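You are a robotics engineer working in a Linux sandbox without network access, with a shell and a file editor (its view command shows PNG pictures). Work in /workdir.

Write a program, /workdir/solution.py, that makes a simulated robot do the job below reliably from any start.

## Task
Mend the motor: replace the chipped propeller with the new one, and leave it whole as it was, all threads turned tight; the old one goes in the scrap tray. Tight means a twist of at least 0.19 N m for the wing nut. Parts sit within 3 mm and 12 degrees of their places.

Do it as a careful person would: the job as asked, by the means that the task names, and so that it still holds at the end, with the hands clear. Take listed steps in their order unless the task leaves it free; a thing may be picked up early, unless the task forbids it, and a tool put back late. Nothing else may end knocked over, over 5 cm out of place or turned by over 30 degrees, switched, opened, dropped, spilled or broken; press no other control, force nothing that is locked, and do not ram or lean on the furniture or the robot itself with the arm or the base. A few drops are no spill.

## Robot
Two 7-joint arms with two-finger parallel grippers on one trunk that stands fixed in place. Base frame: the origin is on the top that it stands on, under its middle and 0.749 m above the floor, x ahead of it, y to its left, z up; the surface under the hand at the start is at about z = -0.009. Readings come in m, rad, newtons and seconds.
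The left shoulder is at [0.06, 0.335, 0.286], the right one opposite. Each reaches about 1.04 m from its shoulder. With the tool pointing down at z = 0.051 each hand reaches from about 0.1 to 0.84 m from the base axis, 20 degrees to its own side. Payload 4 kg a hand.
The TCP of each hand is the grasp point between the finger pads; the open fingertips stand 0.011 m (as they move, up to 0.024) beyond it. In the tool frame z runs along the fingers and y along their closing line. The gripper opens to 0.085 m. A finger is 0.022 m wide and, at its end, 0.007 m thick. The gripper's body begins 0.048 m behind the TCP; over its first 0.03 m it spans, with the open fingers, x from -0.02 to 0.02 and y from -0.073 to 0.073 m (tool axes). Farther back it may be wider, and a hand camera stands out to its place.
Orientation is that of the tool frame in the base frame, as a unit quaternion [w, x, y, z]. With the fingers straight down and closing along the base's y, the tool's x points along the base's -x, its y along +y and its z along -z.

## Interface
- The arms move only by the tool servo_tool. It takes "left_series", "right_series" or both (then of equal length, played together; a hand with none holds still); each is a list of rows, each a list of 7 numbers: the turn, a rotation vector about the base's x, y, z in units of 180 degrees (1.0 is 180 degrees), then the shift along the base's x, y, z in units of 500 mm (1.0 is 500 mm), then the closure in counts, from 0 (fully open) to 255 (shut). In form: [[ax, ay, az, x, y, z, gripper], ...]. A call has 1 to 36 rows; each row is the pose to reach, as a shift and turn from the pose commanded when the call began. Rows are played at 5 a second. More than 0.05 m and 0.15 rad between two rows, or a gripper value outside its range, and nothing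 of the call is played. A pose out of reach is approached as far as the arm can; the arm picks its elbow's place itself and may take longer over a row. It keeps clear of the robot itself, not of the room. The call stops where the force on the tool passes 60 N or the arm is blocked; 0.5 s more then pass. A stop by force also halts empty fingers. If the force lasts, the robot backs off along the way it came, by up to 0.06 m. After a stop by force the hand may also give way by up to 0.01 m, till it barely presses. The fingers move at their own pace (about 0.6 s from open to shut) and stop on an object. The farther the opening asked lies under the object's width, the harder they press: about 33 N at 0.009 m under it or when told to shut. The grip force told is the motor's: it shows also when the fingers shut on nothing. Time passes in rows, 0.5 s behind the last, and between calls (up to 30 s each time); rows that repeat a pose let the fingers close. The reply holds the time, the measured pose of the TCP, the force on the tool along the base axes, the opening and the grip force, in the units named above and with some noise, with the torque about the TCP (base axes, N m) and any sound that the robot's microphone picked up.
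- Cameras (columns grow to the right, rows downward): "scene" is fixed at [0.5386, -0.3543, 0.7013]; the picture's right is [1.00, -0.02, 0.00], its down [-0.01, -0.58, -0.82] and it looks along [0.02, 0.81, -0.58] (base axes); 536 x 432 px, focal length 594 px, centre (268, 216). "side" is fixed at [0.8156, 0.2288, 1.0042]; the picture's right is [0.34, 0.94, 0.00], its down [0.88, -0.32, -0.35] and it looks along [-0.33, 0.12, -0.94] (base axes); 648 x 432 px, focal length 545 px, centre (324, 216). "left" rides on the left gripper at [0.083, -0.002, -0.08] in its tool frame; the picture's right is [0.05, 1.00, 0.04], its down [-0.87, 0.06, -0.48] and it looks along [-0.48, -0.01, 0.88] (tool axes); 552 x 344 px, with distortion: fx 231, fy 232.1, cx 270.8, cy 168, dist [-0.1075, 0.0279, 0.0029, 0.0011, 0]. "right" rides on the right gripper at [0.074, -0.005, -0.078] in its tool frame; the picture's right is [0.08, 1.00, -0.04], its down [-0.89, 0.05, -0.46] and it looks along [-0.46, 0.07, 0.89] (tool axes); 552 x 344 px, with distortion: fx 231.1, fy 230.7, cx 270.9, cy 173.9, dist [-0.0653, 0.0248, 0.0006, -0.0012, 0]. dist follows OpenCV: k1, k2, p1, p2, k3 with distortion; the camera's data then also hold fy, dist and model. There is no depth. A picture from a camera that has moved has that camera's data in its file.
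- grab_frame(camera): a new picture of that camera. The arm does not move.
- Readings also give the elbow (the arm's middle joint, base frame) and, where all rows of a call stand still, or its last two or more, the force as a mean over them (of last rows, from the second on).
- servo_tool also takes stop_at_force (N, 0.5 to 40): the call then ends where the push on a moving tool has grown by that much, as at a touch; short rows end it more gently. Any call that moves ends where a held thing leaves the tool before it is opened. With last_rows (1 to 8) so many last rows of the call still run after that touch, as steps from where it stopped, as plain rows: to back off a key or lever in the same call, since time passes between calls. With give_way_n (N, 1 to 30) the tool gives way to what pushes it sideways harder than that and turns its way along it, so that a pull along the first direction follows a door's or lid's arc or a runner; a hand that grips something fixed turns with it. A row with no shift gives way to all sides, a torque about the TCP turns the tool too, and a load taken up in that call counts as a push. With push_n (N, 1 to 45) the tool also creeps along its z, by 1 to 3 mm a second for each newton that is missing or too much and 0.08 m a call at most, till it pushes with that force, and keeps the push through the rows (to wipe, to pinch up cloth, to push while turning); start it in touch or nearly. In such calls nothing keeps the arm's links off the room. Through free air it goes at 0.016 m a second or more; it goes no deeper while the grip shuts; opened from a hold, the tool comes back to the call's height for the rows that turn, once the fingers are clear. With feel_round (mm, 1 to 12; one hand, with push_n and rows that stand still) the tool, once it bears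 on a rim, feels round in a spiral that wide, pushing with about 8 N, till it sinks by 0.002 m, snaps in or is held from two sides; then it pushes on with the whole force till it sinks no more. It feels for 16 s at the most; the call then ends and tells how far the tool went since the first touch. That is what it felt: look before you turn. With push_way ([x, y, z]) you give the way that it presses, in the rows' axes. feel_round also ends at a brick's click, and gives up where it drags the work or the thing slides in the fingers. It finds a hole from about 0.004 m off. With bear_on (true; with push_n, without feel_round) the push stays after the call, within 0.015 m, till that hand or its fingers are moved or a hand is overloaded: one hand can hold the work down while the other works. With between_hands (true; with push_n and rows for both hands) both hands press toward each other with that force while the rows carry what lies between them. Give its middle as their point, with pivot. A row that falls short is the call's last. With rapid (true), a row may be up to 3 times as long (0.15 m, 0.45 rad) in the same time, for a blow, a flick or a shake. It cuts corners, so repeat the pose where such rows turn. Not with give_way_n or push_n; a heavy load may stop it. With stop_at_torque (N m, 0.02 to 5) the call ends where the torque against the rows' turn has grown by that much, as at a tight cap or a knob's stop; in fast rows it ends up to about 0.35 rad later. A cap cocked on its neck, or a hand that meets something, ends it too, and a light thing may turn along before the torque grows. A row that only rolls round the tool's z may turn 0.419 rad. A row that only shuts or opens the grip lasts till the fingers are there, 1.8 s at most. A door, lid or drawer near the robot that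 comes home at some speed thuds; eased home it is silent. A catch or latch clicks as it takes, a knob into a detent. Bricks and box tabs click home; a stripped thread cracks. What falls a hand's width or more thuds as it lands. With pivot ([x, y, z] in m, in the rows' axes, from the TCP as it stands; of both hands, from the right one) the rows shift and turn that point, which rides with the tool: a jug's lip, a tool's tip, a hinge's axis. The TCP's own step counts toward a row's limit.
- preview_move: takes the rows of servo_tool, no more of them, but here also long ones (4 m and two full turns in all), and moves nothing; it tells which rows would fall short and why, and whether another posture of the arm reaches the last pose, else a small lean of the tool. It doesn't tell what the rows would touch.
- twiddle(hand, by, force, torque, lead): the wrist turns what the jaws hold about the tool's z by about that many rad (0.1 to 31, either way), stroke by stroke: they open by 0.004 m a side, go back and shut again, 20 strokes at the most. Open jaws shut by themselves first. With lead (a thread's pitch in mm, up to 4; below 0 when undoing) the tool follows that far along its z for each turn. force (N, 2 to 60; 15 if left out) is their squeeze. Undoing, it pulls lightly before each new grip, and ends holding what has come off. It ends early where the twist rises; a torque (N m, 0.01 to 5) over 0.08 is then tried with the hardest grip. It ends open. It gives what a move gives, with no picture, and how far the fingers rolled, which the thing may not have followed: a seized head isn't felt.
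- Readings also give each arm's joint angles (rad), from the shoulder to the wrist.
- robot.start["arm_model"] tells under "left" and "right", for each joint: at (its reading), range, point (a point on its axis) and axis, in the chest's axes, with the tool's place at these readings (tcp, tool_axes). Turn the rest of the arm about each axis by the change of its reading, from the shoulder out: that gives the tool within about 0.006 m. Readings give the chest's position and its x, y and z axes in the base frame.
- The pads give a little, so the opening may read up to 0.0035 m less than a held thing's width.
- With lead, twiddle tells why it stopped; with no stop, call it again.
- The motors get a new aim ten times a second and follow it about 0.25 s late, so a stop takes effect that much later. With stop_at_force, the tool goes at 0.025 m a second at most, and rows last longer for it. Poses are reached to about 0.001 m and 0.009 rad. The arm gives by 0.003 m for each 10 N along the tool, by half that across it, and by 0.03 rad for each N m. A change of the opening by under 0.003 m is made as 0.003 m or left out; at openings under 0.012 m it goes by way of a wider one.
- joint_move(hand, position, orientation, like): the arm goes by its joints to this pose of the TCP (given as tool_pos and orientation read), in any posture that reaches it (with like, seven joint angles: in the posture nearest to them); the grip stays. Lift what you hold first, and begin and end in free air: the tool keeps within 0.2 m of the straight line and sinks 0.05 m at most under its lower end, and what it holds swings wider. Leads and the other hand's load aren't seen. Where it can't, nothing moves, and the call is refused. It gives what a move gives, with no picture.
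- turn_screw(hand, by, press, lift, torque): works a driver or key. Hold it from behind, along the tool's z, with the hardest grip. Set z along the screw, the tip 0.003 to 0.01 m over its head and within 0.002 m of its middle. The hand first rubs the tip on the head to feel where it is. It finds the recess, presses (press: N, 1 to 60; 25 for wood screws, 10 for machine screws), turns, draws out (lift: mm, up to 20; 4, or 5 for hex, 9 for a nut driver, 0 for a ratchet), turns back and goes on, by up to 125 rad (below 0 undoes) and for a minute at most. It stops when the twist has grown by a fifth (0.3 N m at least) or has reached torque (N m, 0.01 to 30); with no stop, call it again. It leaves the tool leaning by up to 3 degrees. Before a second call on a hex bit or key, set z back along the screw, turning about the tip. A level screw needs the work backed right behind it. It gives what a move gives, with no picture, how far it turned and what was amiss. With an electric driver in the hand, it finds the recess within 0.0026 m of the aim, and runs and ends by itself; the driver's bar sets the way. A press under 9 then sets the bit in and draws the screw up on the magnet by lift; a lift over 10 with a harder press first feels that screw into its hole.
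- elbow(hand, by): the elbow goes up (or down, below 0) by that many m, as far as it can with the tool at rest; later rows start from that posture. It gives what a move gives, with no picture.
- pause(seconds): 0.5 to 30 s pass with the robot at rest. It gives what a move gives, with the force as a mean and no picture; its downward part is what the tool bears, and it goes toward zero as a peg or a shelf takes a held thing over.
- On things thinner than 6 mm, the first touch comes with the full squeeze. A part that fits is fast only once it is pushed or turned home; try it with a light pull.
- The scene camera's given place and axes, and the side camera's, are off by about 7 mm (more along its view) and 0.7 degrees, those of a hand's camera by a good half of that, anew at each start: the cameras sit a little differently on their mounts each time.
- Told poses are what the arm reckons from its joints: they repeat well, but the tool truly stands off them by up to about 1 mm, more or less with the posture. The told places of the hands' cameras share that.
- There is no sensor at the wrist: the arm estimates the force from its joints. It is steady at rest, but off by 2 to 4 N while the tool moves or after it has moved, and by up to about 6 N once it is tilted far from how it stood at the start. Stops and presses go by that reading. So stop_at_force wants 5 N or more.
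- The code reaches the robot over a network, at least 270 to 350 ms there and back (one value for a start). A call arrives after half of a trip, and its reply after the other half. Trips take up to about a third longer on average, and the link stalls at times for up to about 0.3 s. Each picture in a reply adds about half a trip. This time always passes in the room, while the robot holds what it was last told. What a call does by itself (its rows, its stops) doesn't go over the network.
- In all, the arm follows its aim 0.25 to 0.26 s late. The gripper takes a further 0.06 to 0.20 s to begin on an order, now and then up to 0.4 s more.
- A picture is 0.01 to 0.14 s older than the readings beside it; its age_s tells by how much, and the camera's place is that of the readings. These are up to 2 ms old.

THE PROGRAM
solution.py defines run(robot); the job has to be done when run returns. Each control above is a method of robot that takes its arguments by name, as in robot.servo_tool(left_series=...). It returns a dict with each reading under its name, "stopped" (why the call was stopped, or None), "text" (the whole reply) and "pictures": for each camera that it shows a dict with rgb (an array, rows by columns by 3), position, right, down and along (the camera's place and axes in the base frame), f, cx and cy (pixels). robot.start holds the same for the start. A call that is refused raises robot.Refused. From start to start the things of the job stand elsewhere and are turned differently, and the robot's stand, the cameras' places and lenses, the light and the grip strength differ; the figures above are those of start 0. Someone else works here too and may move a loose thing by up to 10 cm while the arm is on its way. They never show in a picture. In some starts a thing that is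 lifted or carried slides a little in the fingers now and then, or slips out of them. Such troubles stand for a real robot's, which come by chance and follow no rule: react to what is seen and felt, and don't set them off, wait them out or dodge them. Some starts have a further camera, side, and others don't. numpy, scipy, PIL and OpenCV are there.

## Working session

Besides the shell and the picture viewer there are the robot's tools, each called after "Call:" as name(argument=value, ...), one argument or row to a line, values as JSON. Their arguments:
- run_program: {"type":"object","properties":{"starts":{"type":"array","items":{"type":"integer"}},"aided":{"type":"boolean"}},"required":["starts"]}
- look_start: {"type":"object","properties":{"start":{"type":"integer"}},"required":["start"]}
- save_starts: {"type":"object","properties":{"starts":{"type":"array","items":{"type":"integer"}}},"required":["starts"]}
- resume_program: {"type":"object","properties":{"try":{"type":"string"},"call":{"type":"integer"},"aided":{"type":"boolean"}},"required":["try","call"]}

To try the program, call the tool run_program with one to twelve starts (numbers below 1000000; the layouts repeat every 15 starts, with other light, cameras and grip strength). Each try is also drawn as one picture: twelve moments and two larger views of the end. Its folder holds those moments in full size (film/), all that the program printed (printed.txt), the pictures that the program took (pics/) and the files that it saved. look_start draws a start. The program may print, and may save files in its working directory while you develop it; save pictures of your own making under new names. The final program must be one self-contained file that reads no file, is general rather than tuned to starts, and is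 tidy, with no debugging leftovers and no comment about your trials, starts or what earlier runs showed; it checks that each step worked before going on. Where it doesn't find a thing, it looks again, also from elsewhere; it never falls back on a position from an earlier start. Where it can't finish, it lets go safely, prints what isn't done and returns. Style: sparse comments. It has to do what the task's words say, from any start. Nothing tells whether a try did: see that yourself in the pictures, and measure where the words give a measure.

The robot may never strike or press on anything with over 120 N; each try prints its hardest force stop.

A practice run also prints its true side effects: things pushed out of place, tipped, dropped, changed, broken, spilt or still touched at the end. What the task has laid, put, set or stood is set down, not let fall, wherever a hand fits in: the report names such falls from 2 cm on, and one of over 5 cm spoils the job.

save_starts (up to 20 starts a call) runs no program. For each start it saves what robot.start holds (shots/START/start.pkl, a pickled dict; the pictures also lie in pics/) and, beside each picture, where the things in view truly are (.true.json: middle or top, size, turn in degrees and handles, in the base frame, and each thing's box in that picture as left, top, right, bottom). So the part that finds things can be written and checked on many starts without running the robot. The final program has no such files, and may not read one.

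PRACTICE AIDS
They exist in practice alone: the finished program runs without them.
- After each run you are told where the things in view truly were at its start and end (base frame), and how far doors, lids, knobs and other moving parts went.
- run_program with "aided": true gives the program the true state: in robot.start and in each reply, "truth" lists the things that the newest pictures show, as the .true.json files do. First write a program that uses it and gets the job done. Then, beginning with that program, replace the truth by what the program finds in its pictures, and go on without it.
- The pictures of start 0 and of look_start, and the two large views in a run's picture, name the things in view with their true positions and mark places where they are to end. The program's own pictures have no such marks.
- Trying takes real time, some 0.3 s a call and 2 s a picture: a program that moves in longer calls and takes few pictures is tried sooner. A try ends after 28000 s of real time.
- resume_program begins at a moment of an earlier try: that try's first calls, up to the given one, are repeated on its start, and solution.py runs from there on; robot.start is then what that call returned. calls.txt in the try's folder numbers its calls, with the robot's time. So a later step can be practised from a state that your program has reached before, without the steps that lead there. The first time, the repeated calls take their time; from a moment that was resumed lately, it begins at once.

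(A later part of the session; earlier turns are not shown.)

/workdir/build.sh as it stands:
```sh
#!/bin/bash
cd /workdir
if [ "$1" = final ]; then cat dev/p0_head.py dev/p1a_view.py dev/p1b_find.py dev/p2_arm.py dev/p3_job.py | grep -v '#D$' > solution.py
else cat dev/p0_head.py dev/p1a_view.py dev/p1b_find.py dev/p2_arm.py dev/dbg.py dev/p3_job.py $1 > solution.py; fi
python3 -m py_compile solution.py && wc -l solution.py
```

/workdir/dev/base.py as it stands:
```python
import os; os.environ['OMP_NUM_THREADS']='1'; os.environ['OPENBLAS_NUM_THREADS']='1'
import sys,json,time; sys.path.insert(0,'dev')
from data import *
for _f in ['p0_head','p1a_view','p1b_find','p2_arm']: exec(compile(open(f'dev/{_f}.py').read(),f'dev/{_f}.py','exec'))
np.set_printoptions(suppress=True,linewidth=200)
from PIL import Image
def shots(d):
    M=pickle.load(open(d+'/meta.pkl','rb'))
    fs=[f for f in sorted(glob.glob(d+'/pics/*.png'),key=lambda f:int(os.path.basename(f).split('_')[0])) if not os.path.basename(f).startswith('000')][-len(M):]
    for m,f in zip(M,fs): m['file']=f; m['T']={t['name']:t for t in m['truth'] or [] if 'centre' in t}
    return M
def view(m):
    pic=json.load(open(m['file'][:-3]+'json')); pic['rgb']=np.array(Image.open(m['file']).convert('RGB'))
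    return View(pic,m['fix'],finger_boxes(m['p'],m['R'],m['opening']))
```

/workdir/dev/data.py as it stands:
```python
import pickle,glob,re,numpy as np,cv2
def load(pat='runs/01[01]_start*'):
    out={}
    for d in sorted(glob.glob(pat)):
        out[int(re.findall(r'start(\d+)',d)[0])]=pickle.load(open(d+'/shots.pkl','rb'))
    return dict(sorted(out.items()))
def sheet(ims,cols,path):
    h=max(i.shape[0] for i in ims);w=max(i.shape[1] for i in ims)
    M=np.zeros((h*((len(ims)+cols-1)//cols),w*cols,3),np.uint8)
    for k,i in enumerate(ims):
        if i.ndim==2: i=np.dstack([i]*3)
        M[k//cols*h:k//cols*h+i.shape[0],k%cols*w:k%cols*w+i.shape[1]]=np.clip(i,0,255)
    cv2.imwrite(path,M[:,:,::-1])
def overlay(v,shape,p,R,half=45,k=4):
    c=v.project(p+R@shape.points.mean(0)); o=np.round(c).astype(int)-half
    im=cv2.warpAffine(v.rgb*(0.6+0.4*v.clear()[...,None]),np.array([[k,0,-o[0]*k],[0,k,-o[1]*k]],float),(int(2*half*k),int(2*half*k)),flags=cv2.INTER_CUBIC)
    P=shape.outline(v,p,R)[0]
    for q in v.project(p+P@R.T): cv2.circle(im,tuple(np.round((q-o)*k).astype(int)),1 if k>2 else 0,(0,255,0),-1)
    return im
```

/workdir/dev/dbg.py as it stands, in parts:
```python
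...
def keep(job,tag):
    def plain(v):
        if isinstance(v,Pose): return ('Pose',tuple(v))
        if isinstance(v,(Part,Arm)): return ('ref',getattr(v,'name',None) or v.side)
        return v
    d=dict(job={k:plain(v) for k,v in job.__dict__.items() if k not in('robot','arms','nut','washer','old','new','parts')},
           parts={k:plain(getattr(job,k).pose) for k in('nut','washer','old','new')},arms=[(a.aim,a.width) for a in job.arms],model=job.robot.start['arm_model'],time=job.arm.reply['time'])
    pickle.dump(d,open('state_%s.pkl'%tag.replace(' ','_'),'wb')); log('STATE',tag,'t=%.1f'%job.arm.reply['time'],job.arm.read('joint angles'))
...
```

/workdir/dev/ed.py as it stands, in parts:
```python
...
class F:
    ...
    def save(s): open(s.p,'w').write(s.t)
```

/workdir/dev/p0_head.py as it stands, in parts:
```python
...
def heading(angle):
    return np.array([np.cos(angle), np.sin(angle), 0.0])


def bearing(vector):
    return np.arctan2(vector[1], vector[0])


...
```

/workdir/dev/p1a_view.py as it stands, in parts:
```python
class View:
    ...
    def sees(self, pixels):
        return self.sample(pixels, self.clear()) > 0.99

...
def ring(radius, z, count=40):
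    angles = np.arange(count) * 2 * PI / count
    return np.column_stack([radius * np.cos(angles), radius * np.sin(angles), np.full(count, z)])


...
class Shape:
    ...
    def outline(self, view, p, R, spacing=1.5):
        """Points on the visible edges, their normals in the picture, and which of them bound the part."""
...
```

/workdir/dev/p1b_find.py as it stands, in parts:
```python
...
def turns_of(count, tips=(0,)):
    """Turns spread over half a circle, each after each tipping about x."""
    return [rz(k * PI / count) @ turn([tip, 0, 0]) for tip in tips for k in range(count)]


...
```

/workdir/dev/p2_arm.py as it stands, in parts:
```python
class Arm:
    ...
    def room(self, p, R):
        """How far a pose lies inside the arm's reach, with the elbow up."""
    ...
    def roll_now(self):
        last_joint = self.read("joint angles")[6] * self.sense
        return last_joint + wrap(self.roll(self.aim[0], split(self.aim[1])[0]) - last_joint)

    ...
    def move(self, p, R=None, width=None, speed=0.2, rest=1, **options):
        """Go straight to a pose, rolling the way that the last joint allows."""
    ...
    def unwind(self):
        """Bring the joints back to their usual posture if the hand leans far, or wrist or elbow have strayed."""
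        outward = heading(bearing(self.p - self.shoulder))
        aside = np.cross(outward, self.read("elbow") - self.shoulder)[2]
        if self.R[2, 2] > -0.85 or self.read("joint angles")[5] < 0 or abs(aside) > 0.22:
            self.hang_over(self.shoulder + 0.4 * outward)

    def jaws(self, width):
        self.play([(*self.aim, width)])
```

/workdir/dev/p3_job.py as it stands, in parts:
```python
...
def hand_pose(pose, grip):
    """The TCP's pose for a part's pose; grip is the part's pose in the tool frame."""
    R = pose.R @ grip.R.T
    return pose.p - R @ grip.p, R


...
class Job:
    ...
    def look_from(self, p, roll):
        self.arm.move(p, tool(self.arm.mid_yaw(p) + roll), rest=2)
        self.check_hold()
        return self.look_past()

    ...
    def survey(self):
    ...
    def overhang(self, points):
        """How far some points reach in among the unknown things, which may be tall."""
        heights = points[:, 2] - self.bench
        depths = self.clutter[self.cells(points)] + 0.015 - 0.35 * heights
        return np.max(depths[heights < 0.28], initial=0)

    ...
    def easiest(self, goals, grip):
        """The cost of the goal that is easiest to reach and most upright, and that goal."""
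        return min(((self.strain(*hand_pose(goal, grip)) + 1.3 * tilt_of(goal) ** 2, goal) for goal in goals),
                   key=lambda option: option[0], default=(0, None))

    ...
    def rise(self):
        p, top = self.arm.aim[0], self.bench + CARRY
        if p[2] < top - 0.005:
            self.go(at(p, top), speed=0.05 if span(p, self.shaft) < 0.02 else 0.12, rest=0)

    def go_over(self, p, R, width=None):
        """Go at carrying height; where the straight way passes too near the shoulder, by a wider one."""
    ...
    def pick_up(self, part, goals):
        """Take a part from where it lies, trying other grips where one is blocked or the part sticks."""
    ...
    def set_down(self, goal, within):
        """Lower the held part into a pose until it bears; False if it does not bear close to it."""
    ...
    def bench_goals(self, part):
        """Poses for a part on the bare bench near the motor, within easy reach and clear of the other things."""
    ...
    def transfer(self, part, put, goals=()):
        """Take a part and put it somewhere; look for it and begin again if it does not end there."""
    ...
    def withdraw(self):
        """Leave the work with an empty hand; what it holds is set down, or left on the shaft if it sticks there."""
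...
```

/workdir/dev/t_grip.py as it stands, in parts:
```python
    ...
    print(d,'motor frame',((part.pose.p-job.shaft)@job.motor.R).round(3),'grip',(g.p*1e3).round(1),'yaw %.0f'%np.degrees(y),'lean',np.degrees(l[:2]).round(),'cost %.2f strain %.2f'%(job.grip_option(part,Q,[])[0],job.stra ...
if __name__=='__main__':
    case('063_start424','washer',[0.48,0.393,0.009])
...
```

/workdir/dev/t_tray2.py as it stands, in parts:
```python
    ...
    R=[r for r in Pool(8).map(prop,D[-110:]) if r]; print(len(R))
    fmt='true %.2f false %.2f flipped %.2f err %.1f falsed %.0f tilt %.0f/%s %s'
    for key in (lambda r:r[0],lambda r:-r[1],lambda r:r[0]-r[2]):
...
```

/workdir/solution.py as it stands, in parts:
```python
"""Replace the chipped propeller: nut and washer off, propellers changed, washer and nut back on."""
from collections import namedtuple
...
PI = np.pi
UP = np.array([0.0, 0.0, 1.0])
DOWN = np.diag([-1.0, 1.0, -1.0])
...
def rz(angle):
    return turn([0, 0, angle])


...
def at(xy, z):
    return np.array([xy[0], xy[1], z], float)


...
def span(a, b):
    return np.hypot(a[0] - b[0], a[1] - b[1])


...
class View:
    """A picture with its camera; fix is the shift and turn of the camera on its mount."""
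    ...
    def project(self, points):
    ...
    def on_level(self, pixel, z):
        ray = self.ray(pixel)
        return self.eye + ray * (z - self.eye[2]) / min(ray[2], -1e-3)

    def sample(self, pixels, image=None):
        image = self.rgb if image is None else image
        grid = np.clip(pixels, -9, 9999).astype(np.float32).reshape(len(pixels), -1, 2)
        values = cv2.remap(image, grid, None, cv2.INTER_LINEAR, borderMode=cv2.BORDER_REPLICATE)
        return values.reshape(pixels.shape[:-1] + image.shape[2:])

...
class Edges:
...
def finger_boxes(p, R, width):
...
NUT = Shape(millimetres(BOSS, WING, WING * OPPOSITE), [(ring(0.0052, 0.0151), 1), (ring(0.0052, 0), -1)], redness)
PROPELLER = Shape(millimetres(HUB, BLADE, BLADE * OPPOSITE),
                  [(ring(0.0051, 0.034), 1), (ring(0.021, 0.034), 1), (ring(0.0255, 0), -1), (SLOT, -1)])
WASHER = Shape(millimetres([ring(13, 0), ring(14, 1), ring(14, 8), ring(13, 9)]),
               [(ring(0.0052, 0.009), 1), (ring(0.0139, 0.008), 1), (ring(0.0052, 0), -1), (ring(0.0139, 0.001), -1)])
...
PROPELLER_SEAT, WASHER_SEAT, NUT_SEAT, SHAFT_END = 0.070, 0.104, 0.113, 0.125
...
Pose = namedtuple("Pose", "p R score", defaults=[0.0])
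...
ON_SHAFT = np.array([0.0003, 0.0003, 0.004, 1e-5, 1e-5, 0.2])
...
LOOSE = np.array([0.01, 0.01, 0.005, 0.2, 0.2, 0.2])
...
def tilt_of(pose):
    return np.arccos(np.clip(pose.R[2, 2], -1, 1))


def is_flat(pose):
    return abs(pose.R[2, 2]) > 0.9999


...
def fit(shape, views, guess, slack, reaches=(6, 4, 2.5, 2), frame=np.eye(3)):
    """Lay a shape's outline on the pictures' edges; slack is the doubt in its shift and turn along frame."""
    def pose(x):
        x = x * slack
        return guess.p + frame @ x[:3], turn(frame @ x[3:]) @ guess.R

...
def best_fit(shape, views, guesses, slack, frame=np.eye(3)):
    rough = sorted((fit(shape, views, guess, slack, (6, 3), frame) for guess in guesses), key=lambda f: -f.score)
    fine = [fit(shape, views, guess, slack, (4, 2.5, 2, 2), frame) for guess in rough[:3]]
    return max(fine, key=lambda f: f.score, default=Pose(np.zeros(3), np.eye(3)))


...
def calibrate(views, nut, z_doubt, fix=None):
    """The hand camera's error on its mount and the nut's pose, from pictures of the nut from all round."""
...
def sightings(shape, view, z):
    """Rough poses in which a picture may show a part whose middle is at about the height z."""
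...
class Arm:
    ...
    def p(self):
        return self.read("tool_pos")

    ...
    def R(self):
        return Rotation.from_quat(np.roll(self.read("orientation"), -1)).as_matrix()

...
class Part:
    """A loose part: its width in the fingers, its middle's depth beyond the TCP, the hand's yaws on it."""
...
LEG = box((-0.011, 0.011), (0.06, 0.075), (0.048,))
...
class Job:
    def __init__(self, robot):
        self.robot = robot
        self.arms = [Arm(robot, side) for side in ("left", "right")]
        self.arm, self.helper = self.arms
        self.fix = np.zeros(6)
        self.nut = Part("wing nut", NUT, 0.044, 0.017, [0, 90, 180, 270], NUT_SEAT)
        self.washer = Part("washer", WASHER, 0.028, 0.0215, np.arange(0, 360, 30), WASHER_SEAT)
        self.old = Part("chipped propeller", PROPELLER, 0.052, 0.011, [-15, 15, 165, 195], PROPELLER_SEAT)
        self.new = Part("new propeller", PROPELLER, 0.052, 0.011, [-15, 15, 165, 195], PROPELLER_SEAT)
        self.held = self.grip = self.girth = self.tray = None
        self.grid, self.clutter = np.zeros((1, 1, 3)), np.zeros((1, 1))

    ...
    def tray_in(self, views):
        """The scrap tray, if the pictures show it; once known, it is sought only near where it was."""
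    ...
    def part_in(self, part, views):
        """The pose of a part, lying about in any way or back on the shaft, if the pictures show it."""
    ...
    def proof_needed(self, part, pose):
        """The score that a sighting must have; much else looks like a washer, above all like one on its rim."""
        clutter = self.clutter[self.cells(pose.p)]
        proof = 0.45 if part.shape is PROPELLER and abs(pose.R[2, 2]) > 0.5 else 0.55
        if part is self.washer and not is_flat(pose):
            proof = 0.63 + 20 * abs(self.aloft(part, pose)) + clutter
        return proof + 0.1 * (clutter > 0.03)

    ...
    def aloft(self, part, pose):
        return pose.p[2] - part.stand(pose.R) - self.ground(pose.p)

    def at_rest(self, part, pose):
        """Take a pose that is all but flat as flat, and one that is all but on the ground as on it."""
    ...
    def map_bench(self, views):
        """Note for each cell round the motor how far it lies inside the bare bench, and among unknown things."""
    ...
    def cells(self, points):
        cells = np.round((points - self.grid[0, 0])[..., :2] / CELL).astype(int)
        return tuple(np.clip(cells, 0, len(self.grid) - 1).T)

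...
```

```bash
cd /workdir && cat dev/dbg.py dev/ed.py dev/t_wash.py dev/t_side2.py; cat runs/094_start1035/pics/155_left.json; ls runs | tail -30; du -sh runs
```

```text
import pickle
np.set_printoptions(suppress=True,linewidth=250)
_log=open('log.txt','w'); _shots=[]; _truth={}
def log(*a): print(*a,file=_log,flush=True)
def show(a,tag):
    y,l=split(a.R)
    log('  ',tag,'t=%.1f'%a.reply['time'],'p',a.p,'err',((a.p-a.aim[0])*1000).round(1),'yaw %.1f roll %.2f'%(np.degrees(y),a.roll_now()),'lean',np.degrees(l[:2]).round(1),'F',a.read('force'),'Mz',a.read('moment')[2],'open',a.opening,str(a.reply['stopped'] or '')[:130],
      [l[:200] for l in a.reply['text'].split('\n') if not l.startswith(('left_','right_','chest','time','left joints','right joints','stopped'))] or '')
def shot(job,g):
    a=job.arm
    _truth.clear(); _truth.update({t['name']:t for t in g.get('truth') or []})
    _shots.append(dict(side=a.side,p=a.p,R=a.R,opening=a.opening,fix=job.fix,truth=g.get('truth'),bench=getattr(job,'bench',None),shaft=getattr(job,'shaft',None),time=a.reply['time']))
    pickle.dump(_shots,open('meta.pkl','wb'))
def saw(tag,name,f):
    if f is None: return log(tag,name,'#%d'%(len(_shots)-1),'None')
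    t=_truth.get({'washer':'zinc anode washer'}.get(name,name))
    e='' if not t else 'ERR %s yaw %.1f tilt %s'%(((f.p-(t.get('centre') or t['top']))*1e3).round(1),np.degrees(wrap(yaw_of(f)-np.radians(t['yaw'] or 0),PI)),t.get('tilt'))
    log(tag,name,'#%d'%(len(_shots)-1),f.p.round(4),'yaw %.1f tilt %.1f score %.2f'%(np.degrees(yaw_of(f)),np.degrees(np.arccos(np.clip(f.R[2,2],-1,1))),f.score),e)


def keep(job,tag):
    def plain(v):
        if isinstance(v,Pose): return ('Pose',tuple(v))
        if isinstance(v,(Part,Arm)): return ('ref',getattr(v,'name',None) or v.side)
        return v
    d=dict(job={k:plain(v) for k,v in job.__dict__.items() if k not in('robot','arms','nut','washer','old','new','parts')},
           parts={k:plain(getattr(job,k).pose) for k in('nut','washer','old','new')},arms=[(a.aim,a.width) for a in job.arms],model=job.robot.start['arm_model'],time=job.arm.reply['time'])
    pickle.dump(d,open('state_%s.pkl'%tag.replace(' ','_'),'wb')); log('STATE',tag,'t=%.1f'%job.arm.reply['time'],job.arm.read('joint angles'))
def restore(robot,path):
    d=pickle.load(open(path,'rb')); robot.start['arm_model']=d['model']; job=Job(robot)
    refs={getattr(v,'name',None) or v.side:v for v in [job.nut,job.washer,job.old,job.new,*job.arms]}
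    def back(v):
        if isinstance(v,tuple) and isinstance(v[0],str): return Pose(*v[1]) if v[0]=='Pose' else refs[v[1]]
        return v
    for k,v in d['job'].items(): k=='obstacles' or setattr(job,k,back(v))
    for k,v in d['parts'].items(): getattr(job,k).pose=back(v)
    if hasattr(job,'inside'):
        job.free=job.inside; g=job.grid
        job.clutter=depth_in(~((job.inside>0)|(np.linalg.norm(g-job.shaft,axis=2)<0.15)|footprint(g,job.tray,0.1,0.16)|footprint(g,job.new.pose,0.13,0.06)))
    if hasattr(job,'pin'):
        job.motor=Pose(job.shaft,min((rz(job.pin),rz(job.pin+PI)),key=lambda R:job.free[job.cells(job.shaft+box((-0.04,0.04),(0.1,0.12),(0,))@R.T)].sum()))
        job.obstacles=job.shaft+MOTOR@job.motor.R.T; log('motor yaw',np.degrees(yaw_of(job.motor)))
    job.helper=[a for a in job.arms if a is not job.arm][0]
    for a,(aim,w) in zip(job.arms,d['arms']): a.aim,a.width=aim,w
    return job


import re
class F:
    def __init__(s,p): s.p='/workdir/dev/'+p; s.t=open(s.p).read()
    def rep(s,a,b):
        assert s.t.count(a)==1,(s.t.count(a),a); s.t=s.t.replace(a,b); s.save()
    def method(s,name,new,ind='    '):
        m=re.search(r'^%sdef %s\(.*?(?=^%s[^ \n]|^[^ \n]|\Z)'%(ind,name,ind),s.t,re.S|re.M); assert m,name
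        tail='\n'*(len(m.group(0))-len(m.group(0).rstrip('\n')))
        s.t=s.t[:m.start()]+(new.strip('\n')+tail if new else '')+s.t[m.end():]; s.save()
    def func(s,name,new): s.method(name,new,'')
    def save(s): open(s.p,'w').write(s.t)
from base import *
ims=[];S=[]
for d in sorted(glob.glob('runs/016_*')):
    for m in shots(d):
        t=m['T'].get('zinc anode washer')
        if t and m['shaft'] is not None and np.linalg.norm(t['centre']-m['p'])<0.03 and abs(t['centre'][2]-m['bench']-0.1085)>0.01: S.append((view(m),np.array(t['centre']),m))
print(len(S))
# radial profiles of edge strength against the true pose
for v,c,m in S[:12]: ims.append(overlay(v,WASHER,c,np.eye(3),35,4))
sheet(ims,6,'v/a.png')
def make(R,b,rr,rzz,br,bz):
    return Shape(millimetres([ring(R-b,0),ring(R,b),ring(R,9-b),ring(R-b,9)]),[(ring(br/1e3,bz/1e3),1),(ring(rr/1e3,rzz/1e3),1)])
def ev(x,sl=IN_HAND):
    sh=make(*x); o=[]
    for v,c,m in S:
        f=fit(sh,[v],Pose(c,np.eye(3)),sl,(4,2.5,2),m['R']); o.append([f.score,np.degrees(f.R[:,2]@m['R'][:,0]-m['R'][2,0]),*((f.p-c)@m['R']*1e3)])
    o=np.array(o); print(x,o.mean(0).round(2),o.std(0).round(2))
for x in [(13.8,0.65,13.3,8.8,5.1,9),(14,0.7,13.3,8.8,5.1,9),(14,0.7,13.8,8.3,5.2,9),(14,0.7,13.9,8.0,5.2,9),(14,0.5,13.8,8.3,5.3,9),(14,0.7,13.8,8.5,5.3,8.9),(14,1,13.8,8.3,5.2,9)]: ev(x)
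ev((14,0.7,13.8,8.3,5.2,9),IN_HAND*[1,1,1,1,0.01,1])
import sys,glob,json,pickle,time,os
sys.path.insert(0,'/workdir'); os.chdir('/tmp')
from solution import *
from PIL import Image
def views(d):
    meta=pickle.load(open(d+'/meta.pkl','rb'))
    fs=sorted(f for f in glob.glob(d+'/pics/*.png') if '/000_' not in f)
    assert len(fs)==len(meta)
    for f,m in zip(fs,meta):
        c=json.load(open(f[:-4]+'.json')); c['rgb']=np.array(Image.open(f).convert('RGB'))
        yield View(c,m['fix'],finger_boxes(m['p'],m['R'],m['opening'])),m

from itertools import islice
from multiprocessing import Pool
def one(d):
    vm=list(islice(views(d),3)); vs=[v for v,_ in vm]
    bench=pickle.load(open(d+'/meta.pkl','rb'))[-1]['bench']; z=bench+0.02
    c=[t['centre'] for _,m in vm for t in m['truth'] if t['name']=='new propeller'][0]
    t0=time.process_time()
    gs=[Pose(v.on_level(v.project(g.p),z+up),g.R) for v in vs for g in sightings(PROPELLER,v,z) for up in(0,0.014)]
    a=best_fit(PROPELLER,vs,[g for g in gs if is_flat(g)],LOOSE); b=best_fit(PROPELLER,vs,[g for g in gs if not is_flat(g)],LOOSE)
    return '%s flat %.2f %dmm side %.2f %dmm z%d %ds'%(d[-3:],a.score,span(a.p,c)*1e3,b.score,span(b.p,c)*1e3,(b.p[2]-bench)*1e3,time.process_time()-t0)
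cv2.setNumThreads(0)
with Pool(4) as p: print('\n'.join(p.map(one,sorted(glob.glob('/workdir/runs/08[56]_*')))))
{"position": [0.5835, 0.3753, 0.2898], "right": [0.9024, 0.4309, 0.0095], "down": [0.3945, -0.8345, 0.3847], "along": [0.1737, -0.3434, -0.923], "f": 229.6, "cx": 266.0, "cy": 174.2, "fy": 230.0, "dist": [-0.0957, 0.0187, 0.001, 0.0009, 0], "model": "radial", "age_s": 0.015}092_start492
092_start493
092_start494
092_start495
092_start496
092_start497
093_start498
093_start499
093_start500
093_start501
093_start502
093_start503
093_start504
093_start505
093_start506
093_start507
093_start508
093_start509
094_start1024
094_start1025
094_start1026
094_start1027
094_start1028
094_start1029
094_start1030
094_start1031
094_start1032
094_start1033
094_start1034
094_start1035
7.8G	runs
```

```bash
cd /workdir && cat dev/base.py; cat > dev/t_rim.py <<'E'
import sys,glob,json,os
sys.path.insert(0,'/workdir'); os.chdir('/tmp')
from solution import *
from PIL import Image
np.set_printoptions(suppress=True,precision=4,linewidth=200)
d='/workdir/runs/094_start1035'
def pic(f):
    c=json.load(open(f[:-4]+'.json')); c['rgb']=np.array(Image.open(f).convert('RGB')); return c
fs=sorted(f for f in glob.glob(d+'/pics/*.png') if '/000_' not in f)
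CAMP=np.array([0.083,-0.002,-0.08]); CAMR=Rotation.from_matrix(np.column_stack([[0.05,1,0.04],[-0.87,0.06,-0.48],[-0.48,-0.01,0.88]])).as_matrix()
c0=View(pic(d+'/pics/000_left.png')); CAMR=DOWN.T@c0.axes
def mk(f,fix=np.zeros(6)):
    v=View(pic(f)); R=v.axes@CAMR.T; p=v.eye-R@CAMP
    return View(pic(f),fix,finger_boxes(p,R,0.085))
def job():
    views=[mk(f) for f in fs[:8]]
    nut=Pose(np.array([0.505,0.412,0.1143]),rz(np.radians(46)))
    fix,nut=calibrate(views,nut,1e-4)
    j=Job.__new__(Job); j.fix=fix
    j.nut = Part("wing nut", NUT, 0.044, 0.017, [0, 90, 180, 270], NUT_SEAT)
    j.washer = Part("washer", WASHER, 0.028, 0.0215, np.arange(0, 360, 30), WASHER_SEAT)
    j.old = Part("chipped propeller", PROPELLER, 0.052, 0.011, [-15, 15, 165, 195], PROPELLER_SEAT)
    j.new = Part("new propeller", PROPELLER, 0.052, 0.011, [-15, 15, 165, 195], PROPELLER_SEAT)
    j.tray=None; j.grid, j.clutter = np.zeros((1, 1, 3)), np.zeros((1, 1))
    j.nut.pose=nut
    j.old.pose=old=fit(PROPELLER,views,Pose(nut.p-0.0375*UP,rz(np.radians(46))),ON_SHAFT)
    j.bench=old.p[2]-j.old.seat; j.shaft=at(nut.p,j.bench)
    j.motor = Pose(j.shaft, min((old.R, old.R @ rz(PI)), key=lambda R: sum(view.sample(view.project(j.shaft + LEG @ R.T)).sum() for view in views[:3])))
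    j.tray=j.tray_in(views[:3]); j.new.pose=j.part_in(j.new,views[:3]); j.map_bench(views[:3])
    j.washer.pose=Pose(np.array([0.58,0.33,0]),np.eye(3))
    return j
if __name__=='__main__':
    j=job(); print(j.fix,j.bench,j.new.pose.p)
    rest=[f for f in fs if int(f[-12:-9])>=155]
    for k in range(0,len(rest),3):
        vs=[mk(f,j.fix) for f in rest[k:k+3]]; part=j.washer
        z = j.bench + part.half + 0.003
        guesses = [Pose(view.on_level(view.project(guess.p), z + up), guess.R) for view in vs for guess in sightings(part.shape, view, z) for up in (0, 0.014)]
        print([f[-12:-9] for f in rest[k:k+3]],len(guesses),'near',[(is_flat(g)) for g in guesses if span(g.p,[0.616,0.292])<0.02])
        for group in ([g for g in guesses if is_flat(g)], [g for g in guesses if not is_flat(g)]):
            raw=best_fit(WASHER,vs,group,LOOSE); f=j.at_rest(part,raw)
            print('   ',raw.p,'tilt %.0f'%np.degrees(tilt_of(f)),'score %.2f need %.2f aloft %.4f clutter %.3f'%(f.score,j.proof_needed(part,f),j.aloft(part,raw),j.clutter[j.cells(f.p)]))
E
python dev/t_rim.py
```

```text
import os; os.environ['OMP_NUM_THREADS']='1'; os.environ['OPENBLAS_NUM_THREADS']='1'
import sys,json,time; sys.path.insert(0,'dev')
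from data import *
for _f in ['p0_head','p1a_view','p1b_find','p2_arm']: exec(compile(open(f'dev/{_f}.py').read(),f'dev/{_f}.py','exec'))
np.set_printoptions(suppress=True,linewidth=200)
from PIL import Image
def shots(d):
    M=pickle.load(open(d+'/meta.pkl','rb'))
    fs=[f for f in sorted(glob.glob(d+'/pics/*.png'),key=lambda f:int(os.path.basename(f).split('_')[0])) if not os.path.basename(f).startswith('000')][-len(M):]
    for m,f in zip(M,fs): m['file']=f; m['T']={t['name']:t for t in m['truth'] or [] if 'centre' in t}
    return M
def view(m):
    pic=json.load(open(m['file'][:-3]+'json')); pic['rgb']=np.array(Image.open(m['file']).convert('RGB'))
    return View(pic,m['fix'],finger_boxes(m['p'],m['R'],m['opening']))
[ 0.0067  0.0001 -0.0051  0.0027  0.0013 -0.0008] -0.009334586058660457 [0.383  0.3226 0.0077]
['155', '158', '160'] 50 near [np.True_, np.True_, np.False_, np.False_, np.True_, np.True_, np.False_, np.False_, np.True_, np.True_]
    [0.3967 0.3911 0.0062] tilt 16 score 0.35 need 0.70 aloft 0.0076 clutter -0.085
    [ 0.6177  0.3004 -0.0006] tilt 97 score 0.52 need 0.65 aloft -0.0056 clutter -0.096
['163', '166', '168'] 56 near [np.True_, np.True_, np.True_, np.True_, np.True_, np.True_, np.False_, np.False_]
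    [0.6171 0.2977 0.0021] tilt 47 score 0.44 need 0.54 aloft -0.0012 clutter -0.092
    [ 0.618   0.3004 -0.0054] tilt 95 score 0.58 need 0.74 aloft -0.0103 clutter -0.096
['171', '174', '176'] 60 near [np.True_, np.True_, np.True_]
    [0.4481 0.6177 0.0099] tilt 28 score 0.51 need 0.84 aloft 0.0091 clutter 0.028
    [0.5466 0.3728 0.0297] tilt 106 score 0.58 need 0.69 aloft 0.0126 clutter -0.194
['179', '182', '184'] 52 near []
    [0.4505 0.6134 0.0189] tilt 37 score 0.54 need 0.99 aloft 0.0168 clutter 0.025
    [0.464  0.4355 0.0271] tilt 88 score 0.56 need 0.73 aloft 0.0104 clutter -0.103
['187', '190', '192'] 48 near [np.True_, np.True_, np.False_, np.False_, np.True_, np.True_]
    [0.3757 0.3179 0.024 ] tilt 31 score 0.46 need 0.94 aloft 0.0229 clutter -0.146
    [0.6149 0.2959 0.0051] tilt 77 score 0.49 need 0.54 aloft -0.0000 clutter -0.092
```

```bash
cd /workdir && cat dev/data.py | head -60; cat > dev/t_rim2.py <<'E'
import sys; sys.path.insert(0,'/workdir/dev')
from t_rim import *
j=job()
rest=[f for f in fs if int(f[-12:-9])>=155]
ims=[]
for f in rest:
    v=mk(f,j.fix); c=np.array([0.616,0.295,0.003]); px=v.project(c)
    if not v.sees(px[None,None]).all(): continue
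    g=best_fit(WASHER,[v],[Pose(c+[0,dy,0],R) for dy in(-.004,0,.004) for R in turns_of(8,[PI/2])],np.array([.01,.01,1e-5,1e-3,1e-3,.3]))
    print(f[-12:-9],g.p,'axis %.0f'%np.degrees(bearing(g.R[:,2])),'%.2f'%g.score)
    S=8;h=24;x0,y0=(px-h).astype(int)
    im=np.array(Image.open(f).convert('RGB').crop((x0,y0,x0+2*h,y0+2*h)).resize((2*h*S,)*2,Image.BICUBIC))
    pts,_,_=WASHER.outline(v,g.p,g.R)
    for q in v.project(g.p+pts@g.R.T): cv2.circle(im,tuple(((q-[x0,y0]+.5)*S).astype(int).tolist()),1,(0,255,0),-1)
    cv2.putText(im,f[-12:-9],(5,15),0,.5,(255,255,0)); ims.append(im)
while len(ims)%4: ims.append(0*ims[0])
Image.fromarray(np.vstack([np.hstack(ims[k:k+4]) for k in range(0,len(ims),4)])).save('/tmp/m.png')
E
python dev/t_rim2.py
```

```text
import pickle,glob,re,numpy as np,cv2
def load(pat='runs/01[01]_start*'):
    out={}
    for d in sorted(glob.glob(pat)):
        out[int(re.findall(r'start(\d+)',d)[0])]=pickle.load(open(d+'/shots.pkl','rb'))
    return dict(sorted(out.items()))
def sheet(ims,cols,path):
    h=max(i.shape[0] for i in ims);w=max(i.shape[1] for i in ims)
    M=np.zeros((h*((len(ims)+cols-1)//cols),w*cols,3),np.uint8)
    for k,i in enumerate(ims):
        if i.ndim==2: i=np.dstack([i]*3)
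        M[k//cols*h:k//cols*h+i.shape[0],k%cols*w:k%cols*w+i.shape[1]]=np.clip(i,0,255)
    cv2.imwrite(path,M[:,:,::-1])
def overlay(v,shape,p,R,half=45,k=4):
    c=v.project(p+R@shape.points.mean(0)); o=np.round(c).astype(int)-half
    im=cv2.warpAffine(v.rgb*(0.6+0.4*v.clear()[...,None]),np.array([[k,0,-o[0]*k],[0,k,-o[1]*k]],float),(int(2*half*k),int(2*half*k)),flags=cv2.INTER_CUBIC)
    P=shape.outline(v,p,R)[0]
    for q in v.project(p+P@R.T): cv2.circle(im,tuple(np.round((q-o)*k).astype(int)),1 if k>2 else 0,(0,255,0),-1)
    return im
155 [0.6174 0.3015 0.003 ] axis 56 0.49
158 [0.6212 0.3004 0.003 ] axis 51 0.49
160 [0.6183 0.2913 0.003 ] axis 56 0.49
163 [0.614  0.2946 0.003 ] axis 66 0.41
166 [0.6204 0.3007 0.003 ] axis 53 0.68
168 [0.6196 0.3012 0.003 ] axis 55 0.63
171 [0.6172 0.3029 0.003 ] axis 37 0.69
174 [0.6175 0.2934 0.003 ] axis 56 0.72
179 [0.6172 0.2922 0.003 ] axis 58 0.53
182 [0.6139 0.2981 0.003 ] axis 65 0.42
184 [0.6166 0.2931 0.003 ] axis 66 0.58
187 [0.6161 0.2986 0.003 ] axis 54 0.60
190 [0.6169 0.2918 0.003 ] axis -128 0.53
192 [0.6173 0.2919 0.003 ] axis 53 0.60
```

View /tmp/m.png

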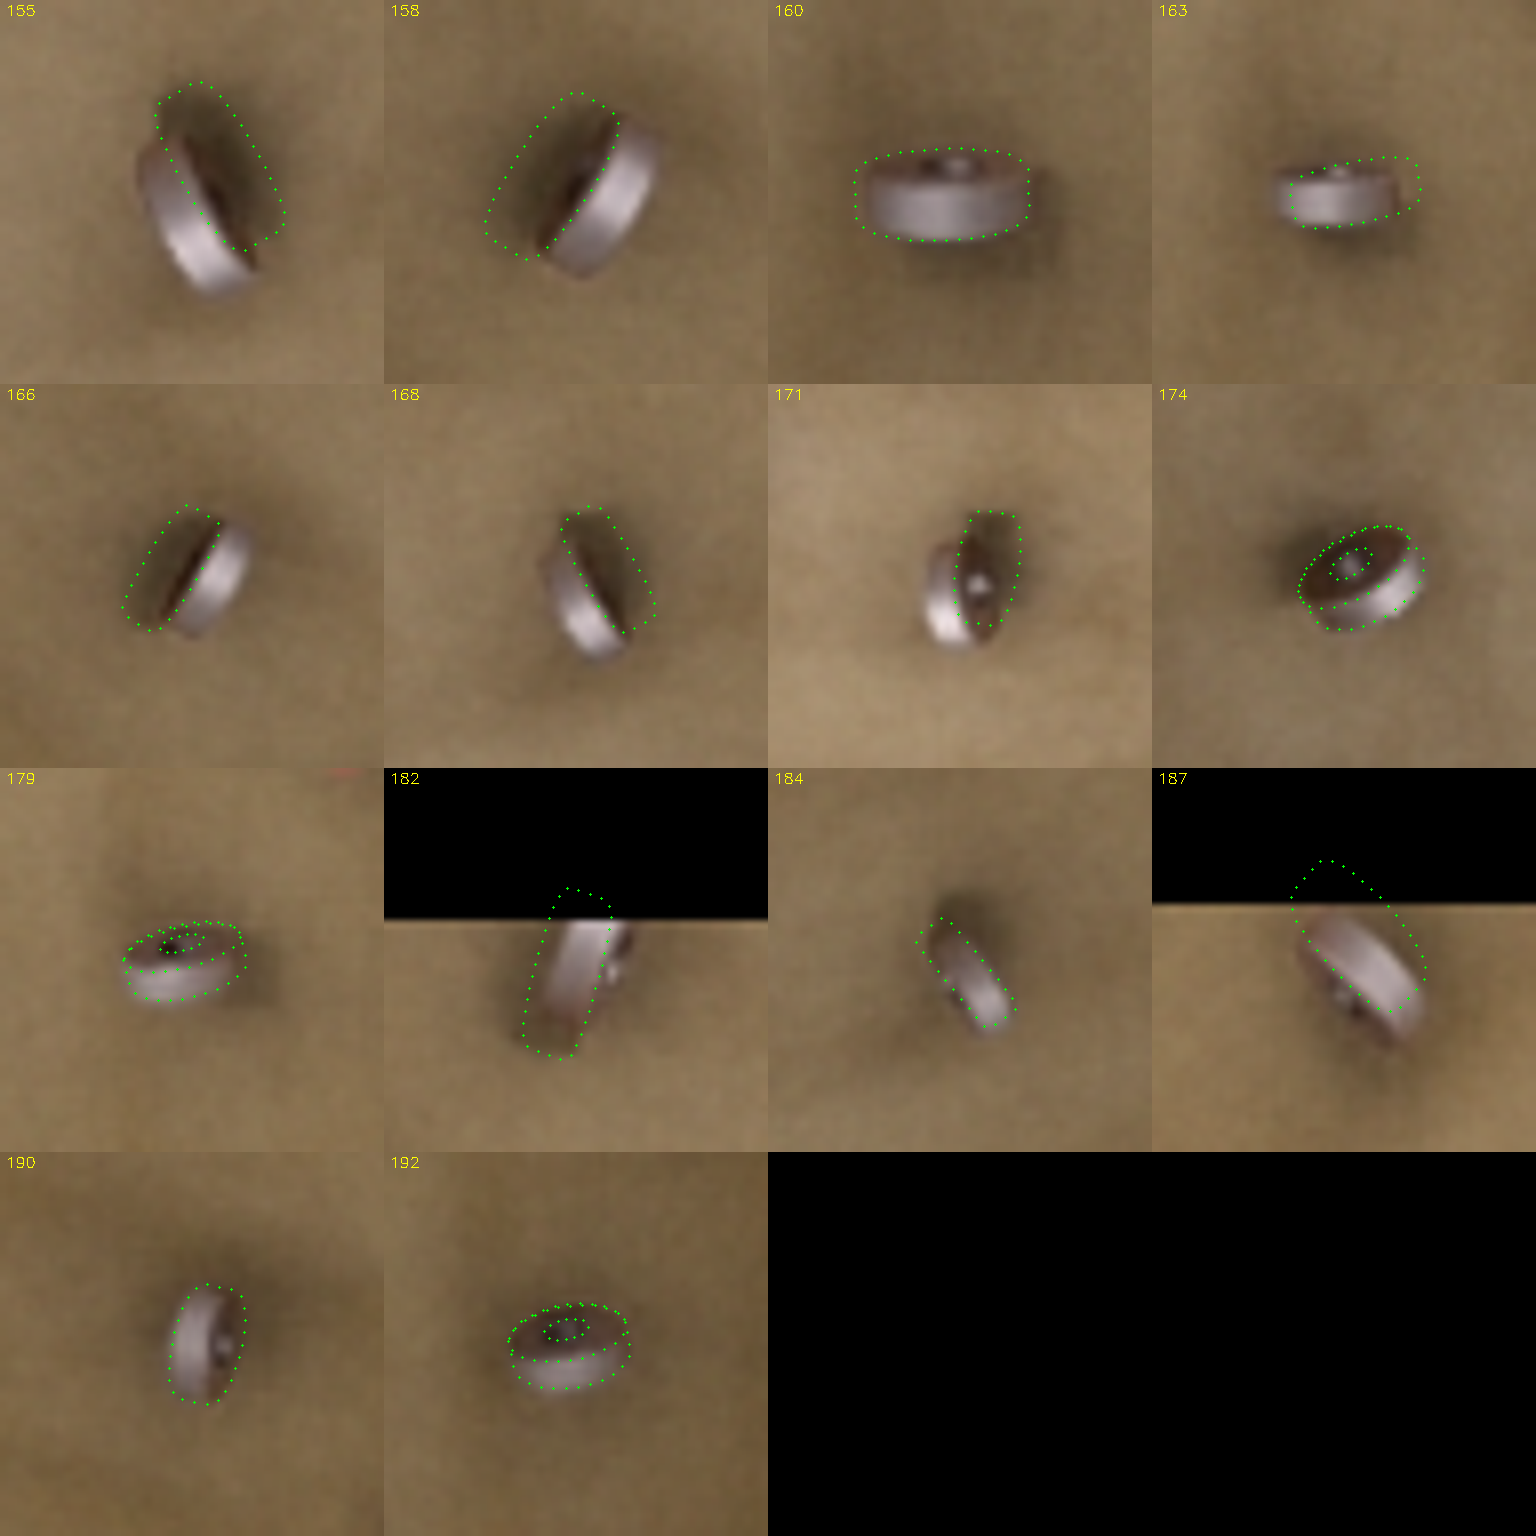

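```bash
cd /workdir && cat dev/t_lie.py | head -50; grep -n "#D" dev/p3_job.py | cut -c1-220; nproc; cat > /tmp/scan.py <<'E'
import pickle,glob,numpy as np,os,re
for d in sorted(glob.glob('/workdir/runs/*')):
    try: M=pickle.load(open(d+'/meta.pkl','rb'))
    except Exception as e: continue
    ks=[]
    for k,m in enumerate(M):
        for t in m.get('truth') or []:
            if t['name']=='zinc anode washer' and 'centre' in t and m.get('bench') is not None and 20<(t.get('tilt') or 0)<160 and t['centre'][2]-m['bench']<0.04 and np.linalg.norm(t['centre']-m['p'])>0.04: ks.append((k,t.get('tilt'),round(1e3*(t['centre'][2]-m['bench']),1)))
    if ks: print(os.path.basename(d),len(M),len(ks),ks[0],ks[-1],len(glob.glob(d+'/state_*')))
E
python /tmp/scan.py
```

```text
from base import *
S={'wing nut':NUT,'zinc anode washer':WASHER,'new propeller':PROPELLER,'chipped propeller':PROPELLER}
def lying(shape,views,bench,avoid):
    guesses=[]
    for view in views:
        z=bench+shape.height/2+0.003
        for g in sightings(shape,view,z):
            if avoid is None or span(g.p,avoid)>0.04:
                guesses+=[Pose(view.on_level(view.project(g.p),z+up),g.R) for up in ((0,0.018) if shape is PROPELLER else (0,0.01) if shape is WASHER else (0,))]
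    return best_fit(shape,views,guesses,LOOSE),len(guesses)
ims=[]
for d in sorted(glob.glob('runs/017_*')):
    M=shots(d); k=0; last={}
    while k<len(M):
        m=M[k]; last.update(m['T'])
        if 'tag' not in m: k+=1; continue
        name,h=m['tag']; ms=M[k:k+3]; k+=3
        if sys.argv[1] not in name or str(h) not in sys.argv[2]: continue
        T={}; [T.update(x['T']) for x in ms]; t=T.get(name); vs=[view(x) for x in ms]; t0=time.time()
        o={'new propeller':'chipped propeller','chipped propeller':'new propeller'}.get(name)
        f,n=lying(S[name],vs,m['bench'],last[o]['centre'] if o else None)
        print(d[-2:],name[:4],h,n,'score %.2f tilt %.0f'%(f.score,np.degrees(tilt_of(f))),t and '| true %d err %s yaw %.0f'%(t['tilt'],((f.p-t['centre'])*1e3).round(),np.degrees(wrap(yaw_of(f)-np.radians(t['yaw']),PI))),'%.1fs'%(time.time()-t0))
        ims.append(overlay(vs[1],S[name],f.p,f.R,*((90,1) if o else (22,4))))
sheet(ims,9,'v/a.png')
106:        shot(self, reply)  #D
158:        saw('cal0', 'wing nut', nut)  #D
163:        show(arm, 'touch %s' % arm.read('joint angles'))  #D
176:        log('motor yaw', np.degrees(yaw_of(self.motor)).round())  #D
179:        saw('cal', 'wing nut', nut); saw('cal', 'chipped propeller', old); log('bench', self.bench, 'fix', self.fix.round(4), 'slant', np.degrees(turn_vector(self.slant)).round(1))  #D
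185:        saw('cal', 'scrap tray', self.tray); saw('cal', 'new propeller', self.new.pose)  #D
197:        saw('tray_in', 'scrap tray', tray)  #D
211:        for pose in poses: saw('part_in', part.name, pose)  #D
352:            show(self.arm, 'DROPPED')  #D
362:        show(self.arm, 'go')  #D
394:        show(self.arm, 'closed')  #D
412:        saw('regard', self.held.name, seen); log('   shift', ((seen.p - held.p) @ arm.R * 1e3).round(1), 'turn', np.degrees(turn_vector(seen.R @ held.R.T) @ arm.R).round(1), 'TIPPED' if seen is tipped else '')  #D
424:        saw('again', part.name, pose)  #D
447:            show(arm, 'reach')  #D
453:        show(arm, 'eased')  #D
491:                self.held or log('   BLOCKED at', round((blocked[-1][1] - self.bench) * 1e3, 1))  #D
513:            show(helper, 'helper')  #D
516:            show(helper, 'helper'); self.look()  #D
522:            show(helper, 'helper')  #D
531:            show(helper, 'helper')  #D
549:        show(self.arm, 'WORKED')  #D
615:        log('spot', spot.round(3), 'clear', self.free[self.cells(spot)], 'valid', valid.mean(), valid.any() and np.mean(valid & ~bare_bench(image, valid)))  #D
633:        keep(self, put.__name__.strip("<>") + '_' + part.name)  #D
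636:                log('== take', part.name)  #D
643:                log('== put', part.name)  #D
648:            keep(self, 'drop%d' % self.arm.reply['time'])  #D
665:            saw('tray', 'scrap tray', tray)  #D
683:        log('past end', part.name, round((end - arm.p[2]) * 1e3, 1))  #D
689:            show(self.arm, 'FEEL')  #D
703:                saw('mounted', part.name, seen); log('over seat', round((seen.p[2] - goal.p[2]) * 1e3, 1), round((held.p[2] - goal.p[2]) * 1e3, 1))  #D
744:            saw('nut', 'wing nut', seen); log('   height', round((nut.pose.p[2] - self.bench - nut.seat) * 1e3, 1), 'seen', round((seen.p[2] - self.bench - nut.seat) * 1e3, 1))  #D
757:        show(self.arm, 'turned')  #D
768:        log('   pulled', round((self.arm.p[2] - z) * 1e3, 1))  #D
806:        log('   twist', round(before - self.arm.read("moment")[2], 2))  #D
2
017_start17 46 21 (22, 90, np.float64(12.4)) (42, 90, np.float64(12.4)) 0
063_start420 73 5 (29, 153, np.float64(10.2)) (33, 153, np.float64(10.2)) 12
063_start423 122 17 (43, 90, np.float64(16.5)) (59, 90, np.float64(16.5)) 13
063_start429 45 12 (33, 90, np.float64(11.7)) (44, 90, np.float64(11.7)) 5
063_start431 179 129 (50, 90, np.float64(21.6)) (178, 90, np.float64(21.6)) 12
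063_start432 109 30 (37, 139, np.float64(11.5)) (66, 139, np.float64(11.5)) 10
070_start429 44 44 (0, 90, np.float64(11.7)) (43, 90, np.float64(11.7)) 4
071_start431 9 9 (0, 90, np.float64(21.6)) (8, 90, np.float64(21.6)) 1
075_start427 46 6 (14, 40, np.float64(12.3)) (19, 40, np.float64(12.3)) 3
076_start425 56 18 (13, 43, np.float64(11.9)) (30, 43, np.float64(11.9)) 1
080_start425 42 16 (13, 38, np.float64(10.9)) (28, 38, np.float64(10.9)) 1
083_start1019 82 8 (38, 90, np.float64(12.7)) (50, 90, np.float64(12.7)) 7
```

```bash
cd /workdir && for f in x8 x9 x10 x11; do echo "## $f"; cat dev/$f.py; done; sed -n 198,262p dev/p3_job.py
```

```text
## x8


def run(robot):
    print(robot.start['text'][:900])
    job=restore(robot,'/workdir/runs/056_start1001/state_screw_on_wing_nut.pkl')
    for a in job.arms: a.aim=(a.p,a.R)
    a=job.arm; print(a.p,np.degrees(split(a.R)[1]),'tips',a.tips-job.bench,job.bench)
    for c in ('right','scene','side'):
        try: r=robot.grab_frame(camera=c); print([ (t['name'],t.get('centre'),t.get('tilt'),t.get('yaw')) for t in r['truth'] if 'nut' in t['name']])
        except Exception as e: print(e)
## x9
def run(robot):
    rng=np.random.default_rng(int(abs(robot.start['left_tool_pos'][0]*1e4+robot.start['right_tool_pos'][2]*1e7)))
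    job=Job(robot); job.survey(); job.transfer(job.nut,job.park); part=job.washer
    def toss(part):
        a=rng.uniform(0,2*PI)
        p=job.shaft+rng.uniform(0.03,0.12)*heading(a); R=tool(job.arm.mid_yaw(p))
        job.go_over(p,R)
        job.arm.jaws(part.width+0.004); job.arm.jaws(part.width+0.01); job.arm.jaws(0); job.check_hold()
    for part in (job.washer,job.nut):
        n=[0]
        def put(part):
            n[0]+=1
            return toss(part) if n[0]<=3 else job.park(part)
        try: job.transfer(part,put); print('OK',part.name)
        except Failed as e:
            print('END',e)
            if job.held: break
    job.withdraw()
## x10
def run(robot):
    job=restore(robot,'/workdir/runs/083_start1023/state_screw_on_wing_nut.pkl')
    for a in job.arms: a.aim=(a.p,a.R); a.width=a.opening
    try:
        job.transfer(job.nut,job.screw_on)
        print('OK')
    except (Failed,robot.Refused) as e: print('FAILED',e)
    job.withdraw()
## x11
def run(robot):
    job=restore(robot,'/workdir/runs/085_start457/state_scrap_chipped_propeller.pkl')
    old=job.old; grip=job.choose_grip(old,job.tray_goals())
    a=job.arm; a.aim=(a.p,a.R); a.width=0
    job.held,job.grip,job.girth=old,grip,0.052
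    _,goal=job.easiest(job.tray_goals(),grip)
    if a.p[2]>0.05: print('set down',job.set_down(goal,0.005))
    else:
        print('bears',job.bears_at(goal,0.005)); job.let_go(); job.rise()
    old.pose=goal; print(job.still_there(old))
    print(''.join(l for l in open('log.txt') if 'regard' in l or 'shift' in l))
        return tray if tray.score > (0.2 if known else 0.38) else None

    def part_in(self, part, views):
        """The pose of a part, lying about in any way or back on the shaft, if the pictures show it."""
        z = self.bench + part.half + 0.003
        other = {self.old: self.new, self.new: self.old}.get(part)
        guesses = [Pose(view.on_level(view.project(guess.p), z + up), guess.R)
                   for view in views for guess in sightings(part.shape, view, z) for up in (0, 0.014)]
        guesses = [guess for guess in guesses if not other or span(guess.p, other.pose.p) > 0.04]
        poses = [self.at_rest(part, best_fit(part.shape, views, group, LOOSE))
                 for group in ([g for g in guesses if is_flat(g)], [g for g in guesses if not is_flat(g)])]
        if part.pose and span(part.pose.p, self.shaft) < 0.02:
            poses.append(self.on_shaft(part, views, turns_of(20), part.seat + np.array([0, 0.008])))
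        for pose in poses: saw('part_in', part.name, pose)  #D
        return max((pose for pose in poses if pose.score > self.proof_needed(part, pose)),
                   key=lambda pose: pose.score - self.proof_needed(part, pose), default=None)

    def proof_needed(self, part, pose):
        """The score that a sighting must have; much else looks like a washer, above all like one on its rim."""
        clutter = self.clutter[self.cells(pose.p)]
        proof = 0.45 if part.shape is PROPELLER and abs(pose.R[2, 2]) > 0.5 else 0.55
        if part is self.washer and not is_flat(pose):
            proof = 0.63 + 20 * abs(self.aloft(part, pose)) + clutter
        return proof + 0.1 * (clutter > 0.03)

    def ground(self, p):
        """The height of what is under a place: the bench, the tray's floor or the motor's board."""
        on_board = footprint(p - 0.032 * self.motor.R[:, 1], self.motor, 0.062, 0.093)
        return self.bench + 0.0035 * footprint(p, self.tray, 0.06, 0.12) + 0.012 * on_board

    def aloft(self, part, pose):
        return pose.p[2] - part.stand(pose.R) - self.ground(pose.p)

    def at_rest(self, part, pose):
        """Take a pose that is all but flat as flat, and one that is all but on the ground as on it."""
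        p, R, score = pose
        if part.radius * np.hypot(*R[:2, 2]) < 0.0035:
            pose = Pose(p, swing(R[:, 2], np.sign(R[2, 2]) * UP) @ R, score)
        aloft = self.aloft(part, pose)
        resting = aloft < 0.005 if is_flat(pose) else abs(aloft) < 0.004 and part.shape is not PROPELLER
        return Pose(p - resting * aloft * UP, pose.R, score)

    def search(self, finder, near, name):
        """Look all round from over a place and from beside it, until the finder has something."""
        arm = self.arm
        for p in at(near, self.bench) + np.vstack([0.22 * UP, 0.33 * UP, ring(0.2, 0.33, 4)]):
            if arm.room(p, DOWN) > 0.01 and not self.overhang(p + ring(0.06, 0, 8)):
                arm.move(at(arm.p, max(arm.p[2], p[2])))
                way = 1 if arm.roll_now() > 0 else -1
                found = finder([self.look_from(p, way * roll) for roll in (2.1, 0, -2.1)])
                if found:
                    arm.move(at(found.p, p[2]))
                    return found
        raise Failed(f"the {name} is nowhere in sight")

    def find(self, part):
        self.rise()
        self.arm.jaws(0.085)
        near = part.pose.p if part.pose else self.shaft
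        part.pose = self.search(lambda views: self.part_in(part, views), near, part.name)
        part.stays = np.linalg.norm(part.pose.p - near) < 0.004

    def map_bench(self, views):
        """Note for each cell round the motor how far it lies inside the bare bench, and among unknown things."""
        plans = [view.plan(self.shaft, 0.45, CELL) for view in views]
```

```bash
cd /workdir && cat > dev/x12.py <<'E'
def run(robot):
    rng=np.random.default_rng(int(abs(robot.start['left_tool_pos'][0]*1e4+robot.start['right_tool_pos'][2]*1e7)))
    job=Job(robot); job.survey(); job.transfer(job.nut,job.park); part=job.washer; arm=job.arm
    job.transfer(part,job.park)
    def triples(tag):
        c=part.pose.p; job.rise(); arm.unwind(); arm.jaws(0.085); keep(job,tag)
        for h,r in((0.22,0.03),(0.22,0.09),(0.33,0.06),(0.33,0.17)):
            for _ in range(20):
                p=at(c,job.bench+h)+r*heading(rng.uniform(0,7))
                if arm.room(p,DOWN)>0.01 and not job.overhang(p+ring(0.06,0,8)): break
            else: continue
            arm.move(at(arm.p,max(arm.p[2],p[2]))); way=1 if arm.roll_now()>0 else -1
            for k,roll in enumerate((2.1,0,-2.1)):
                job.look_from(p,way*roll)
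                if k==0: _shots[-1]['tag']=(tag,h,r)
    try:
        triples('flat')
        goals=[g for g in job.bench_goals(part) if abs(tilt_of(g)-PI/2)<0.01]
        job.pick_up(part,goals)
        _,goal=job.easiest(goals,job.grip)
        job.go_over(*hand_pose(goal,job.grip)); print(job.set_down(goal,0.01)); part.pose=goal
        triples('rim')
        print(_truth.get('zinc anode washer',{}).get('tilt'))
    except Failed as e: print('END',e)
    job.withdraw()
E
./build.sh dev/x12.py
```

```text
1571 solution.py
```

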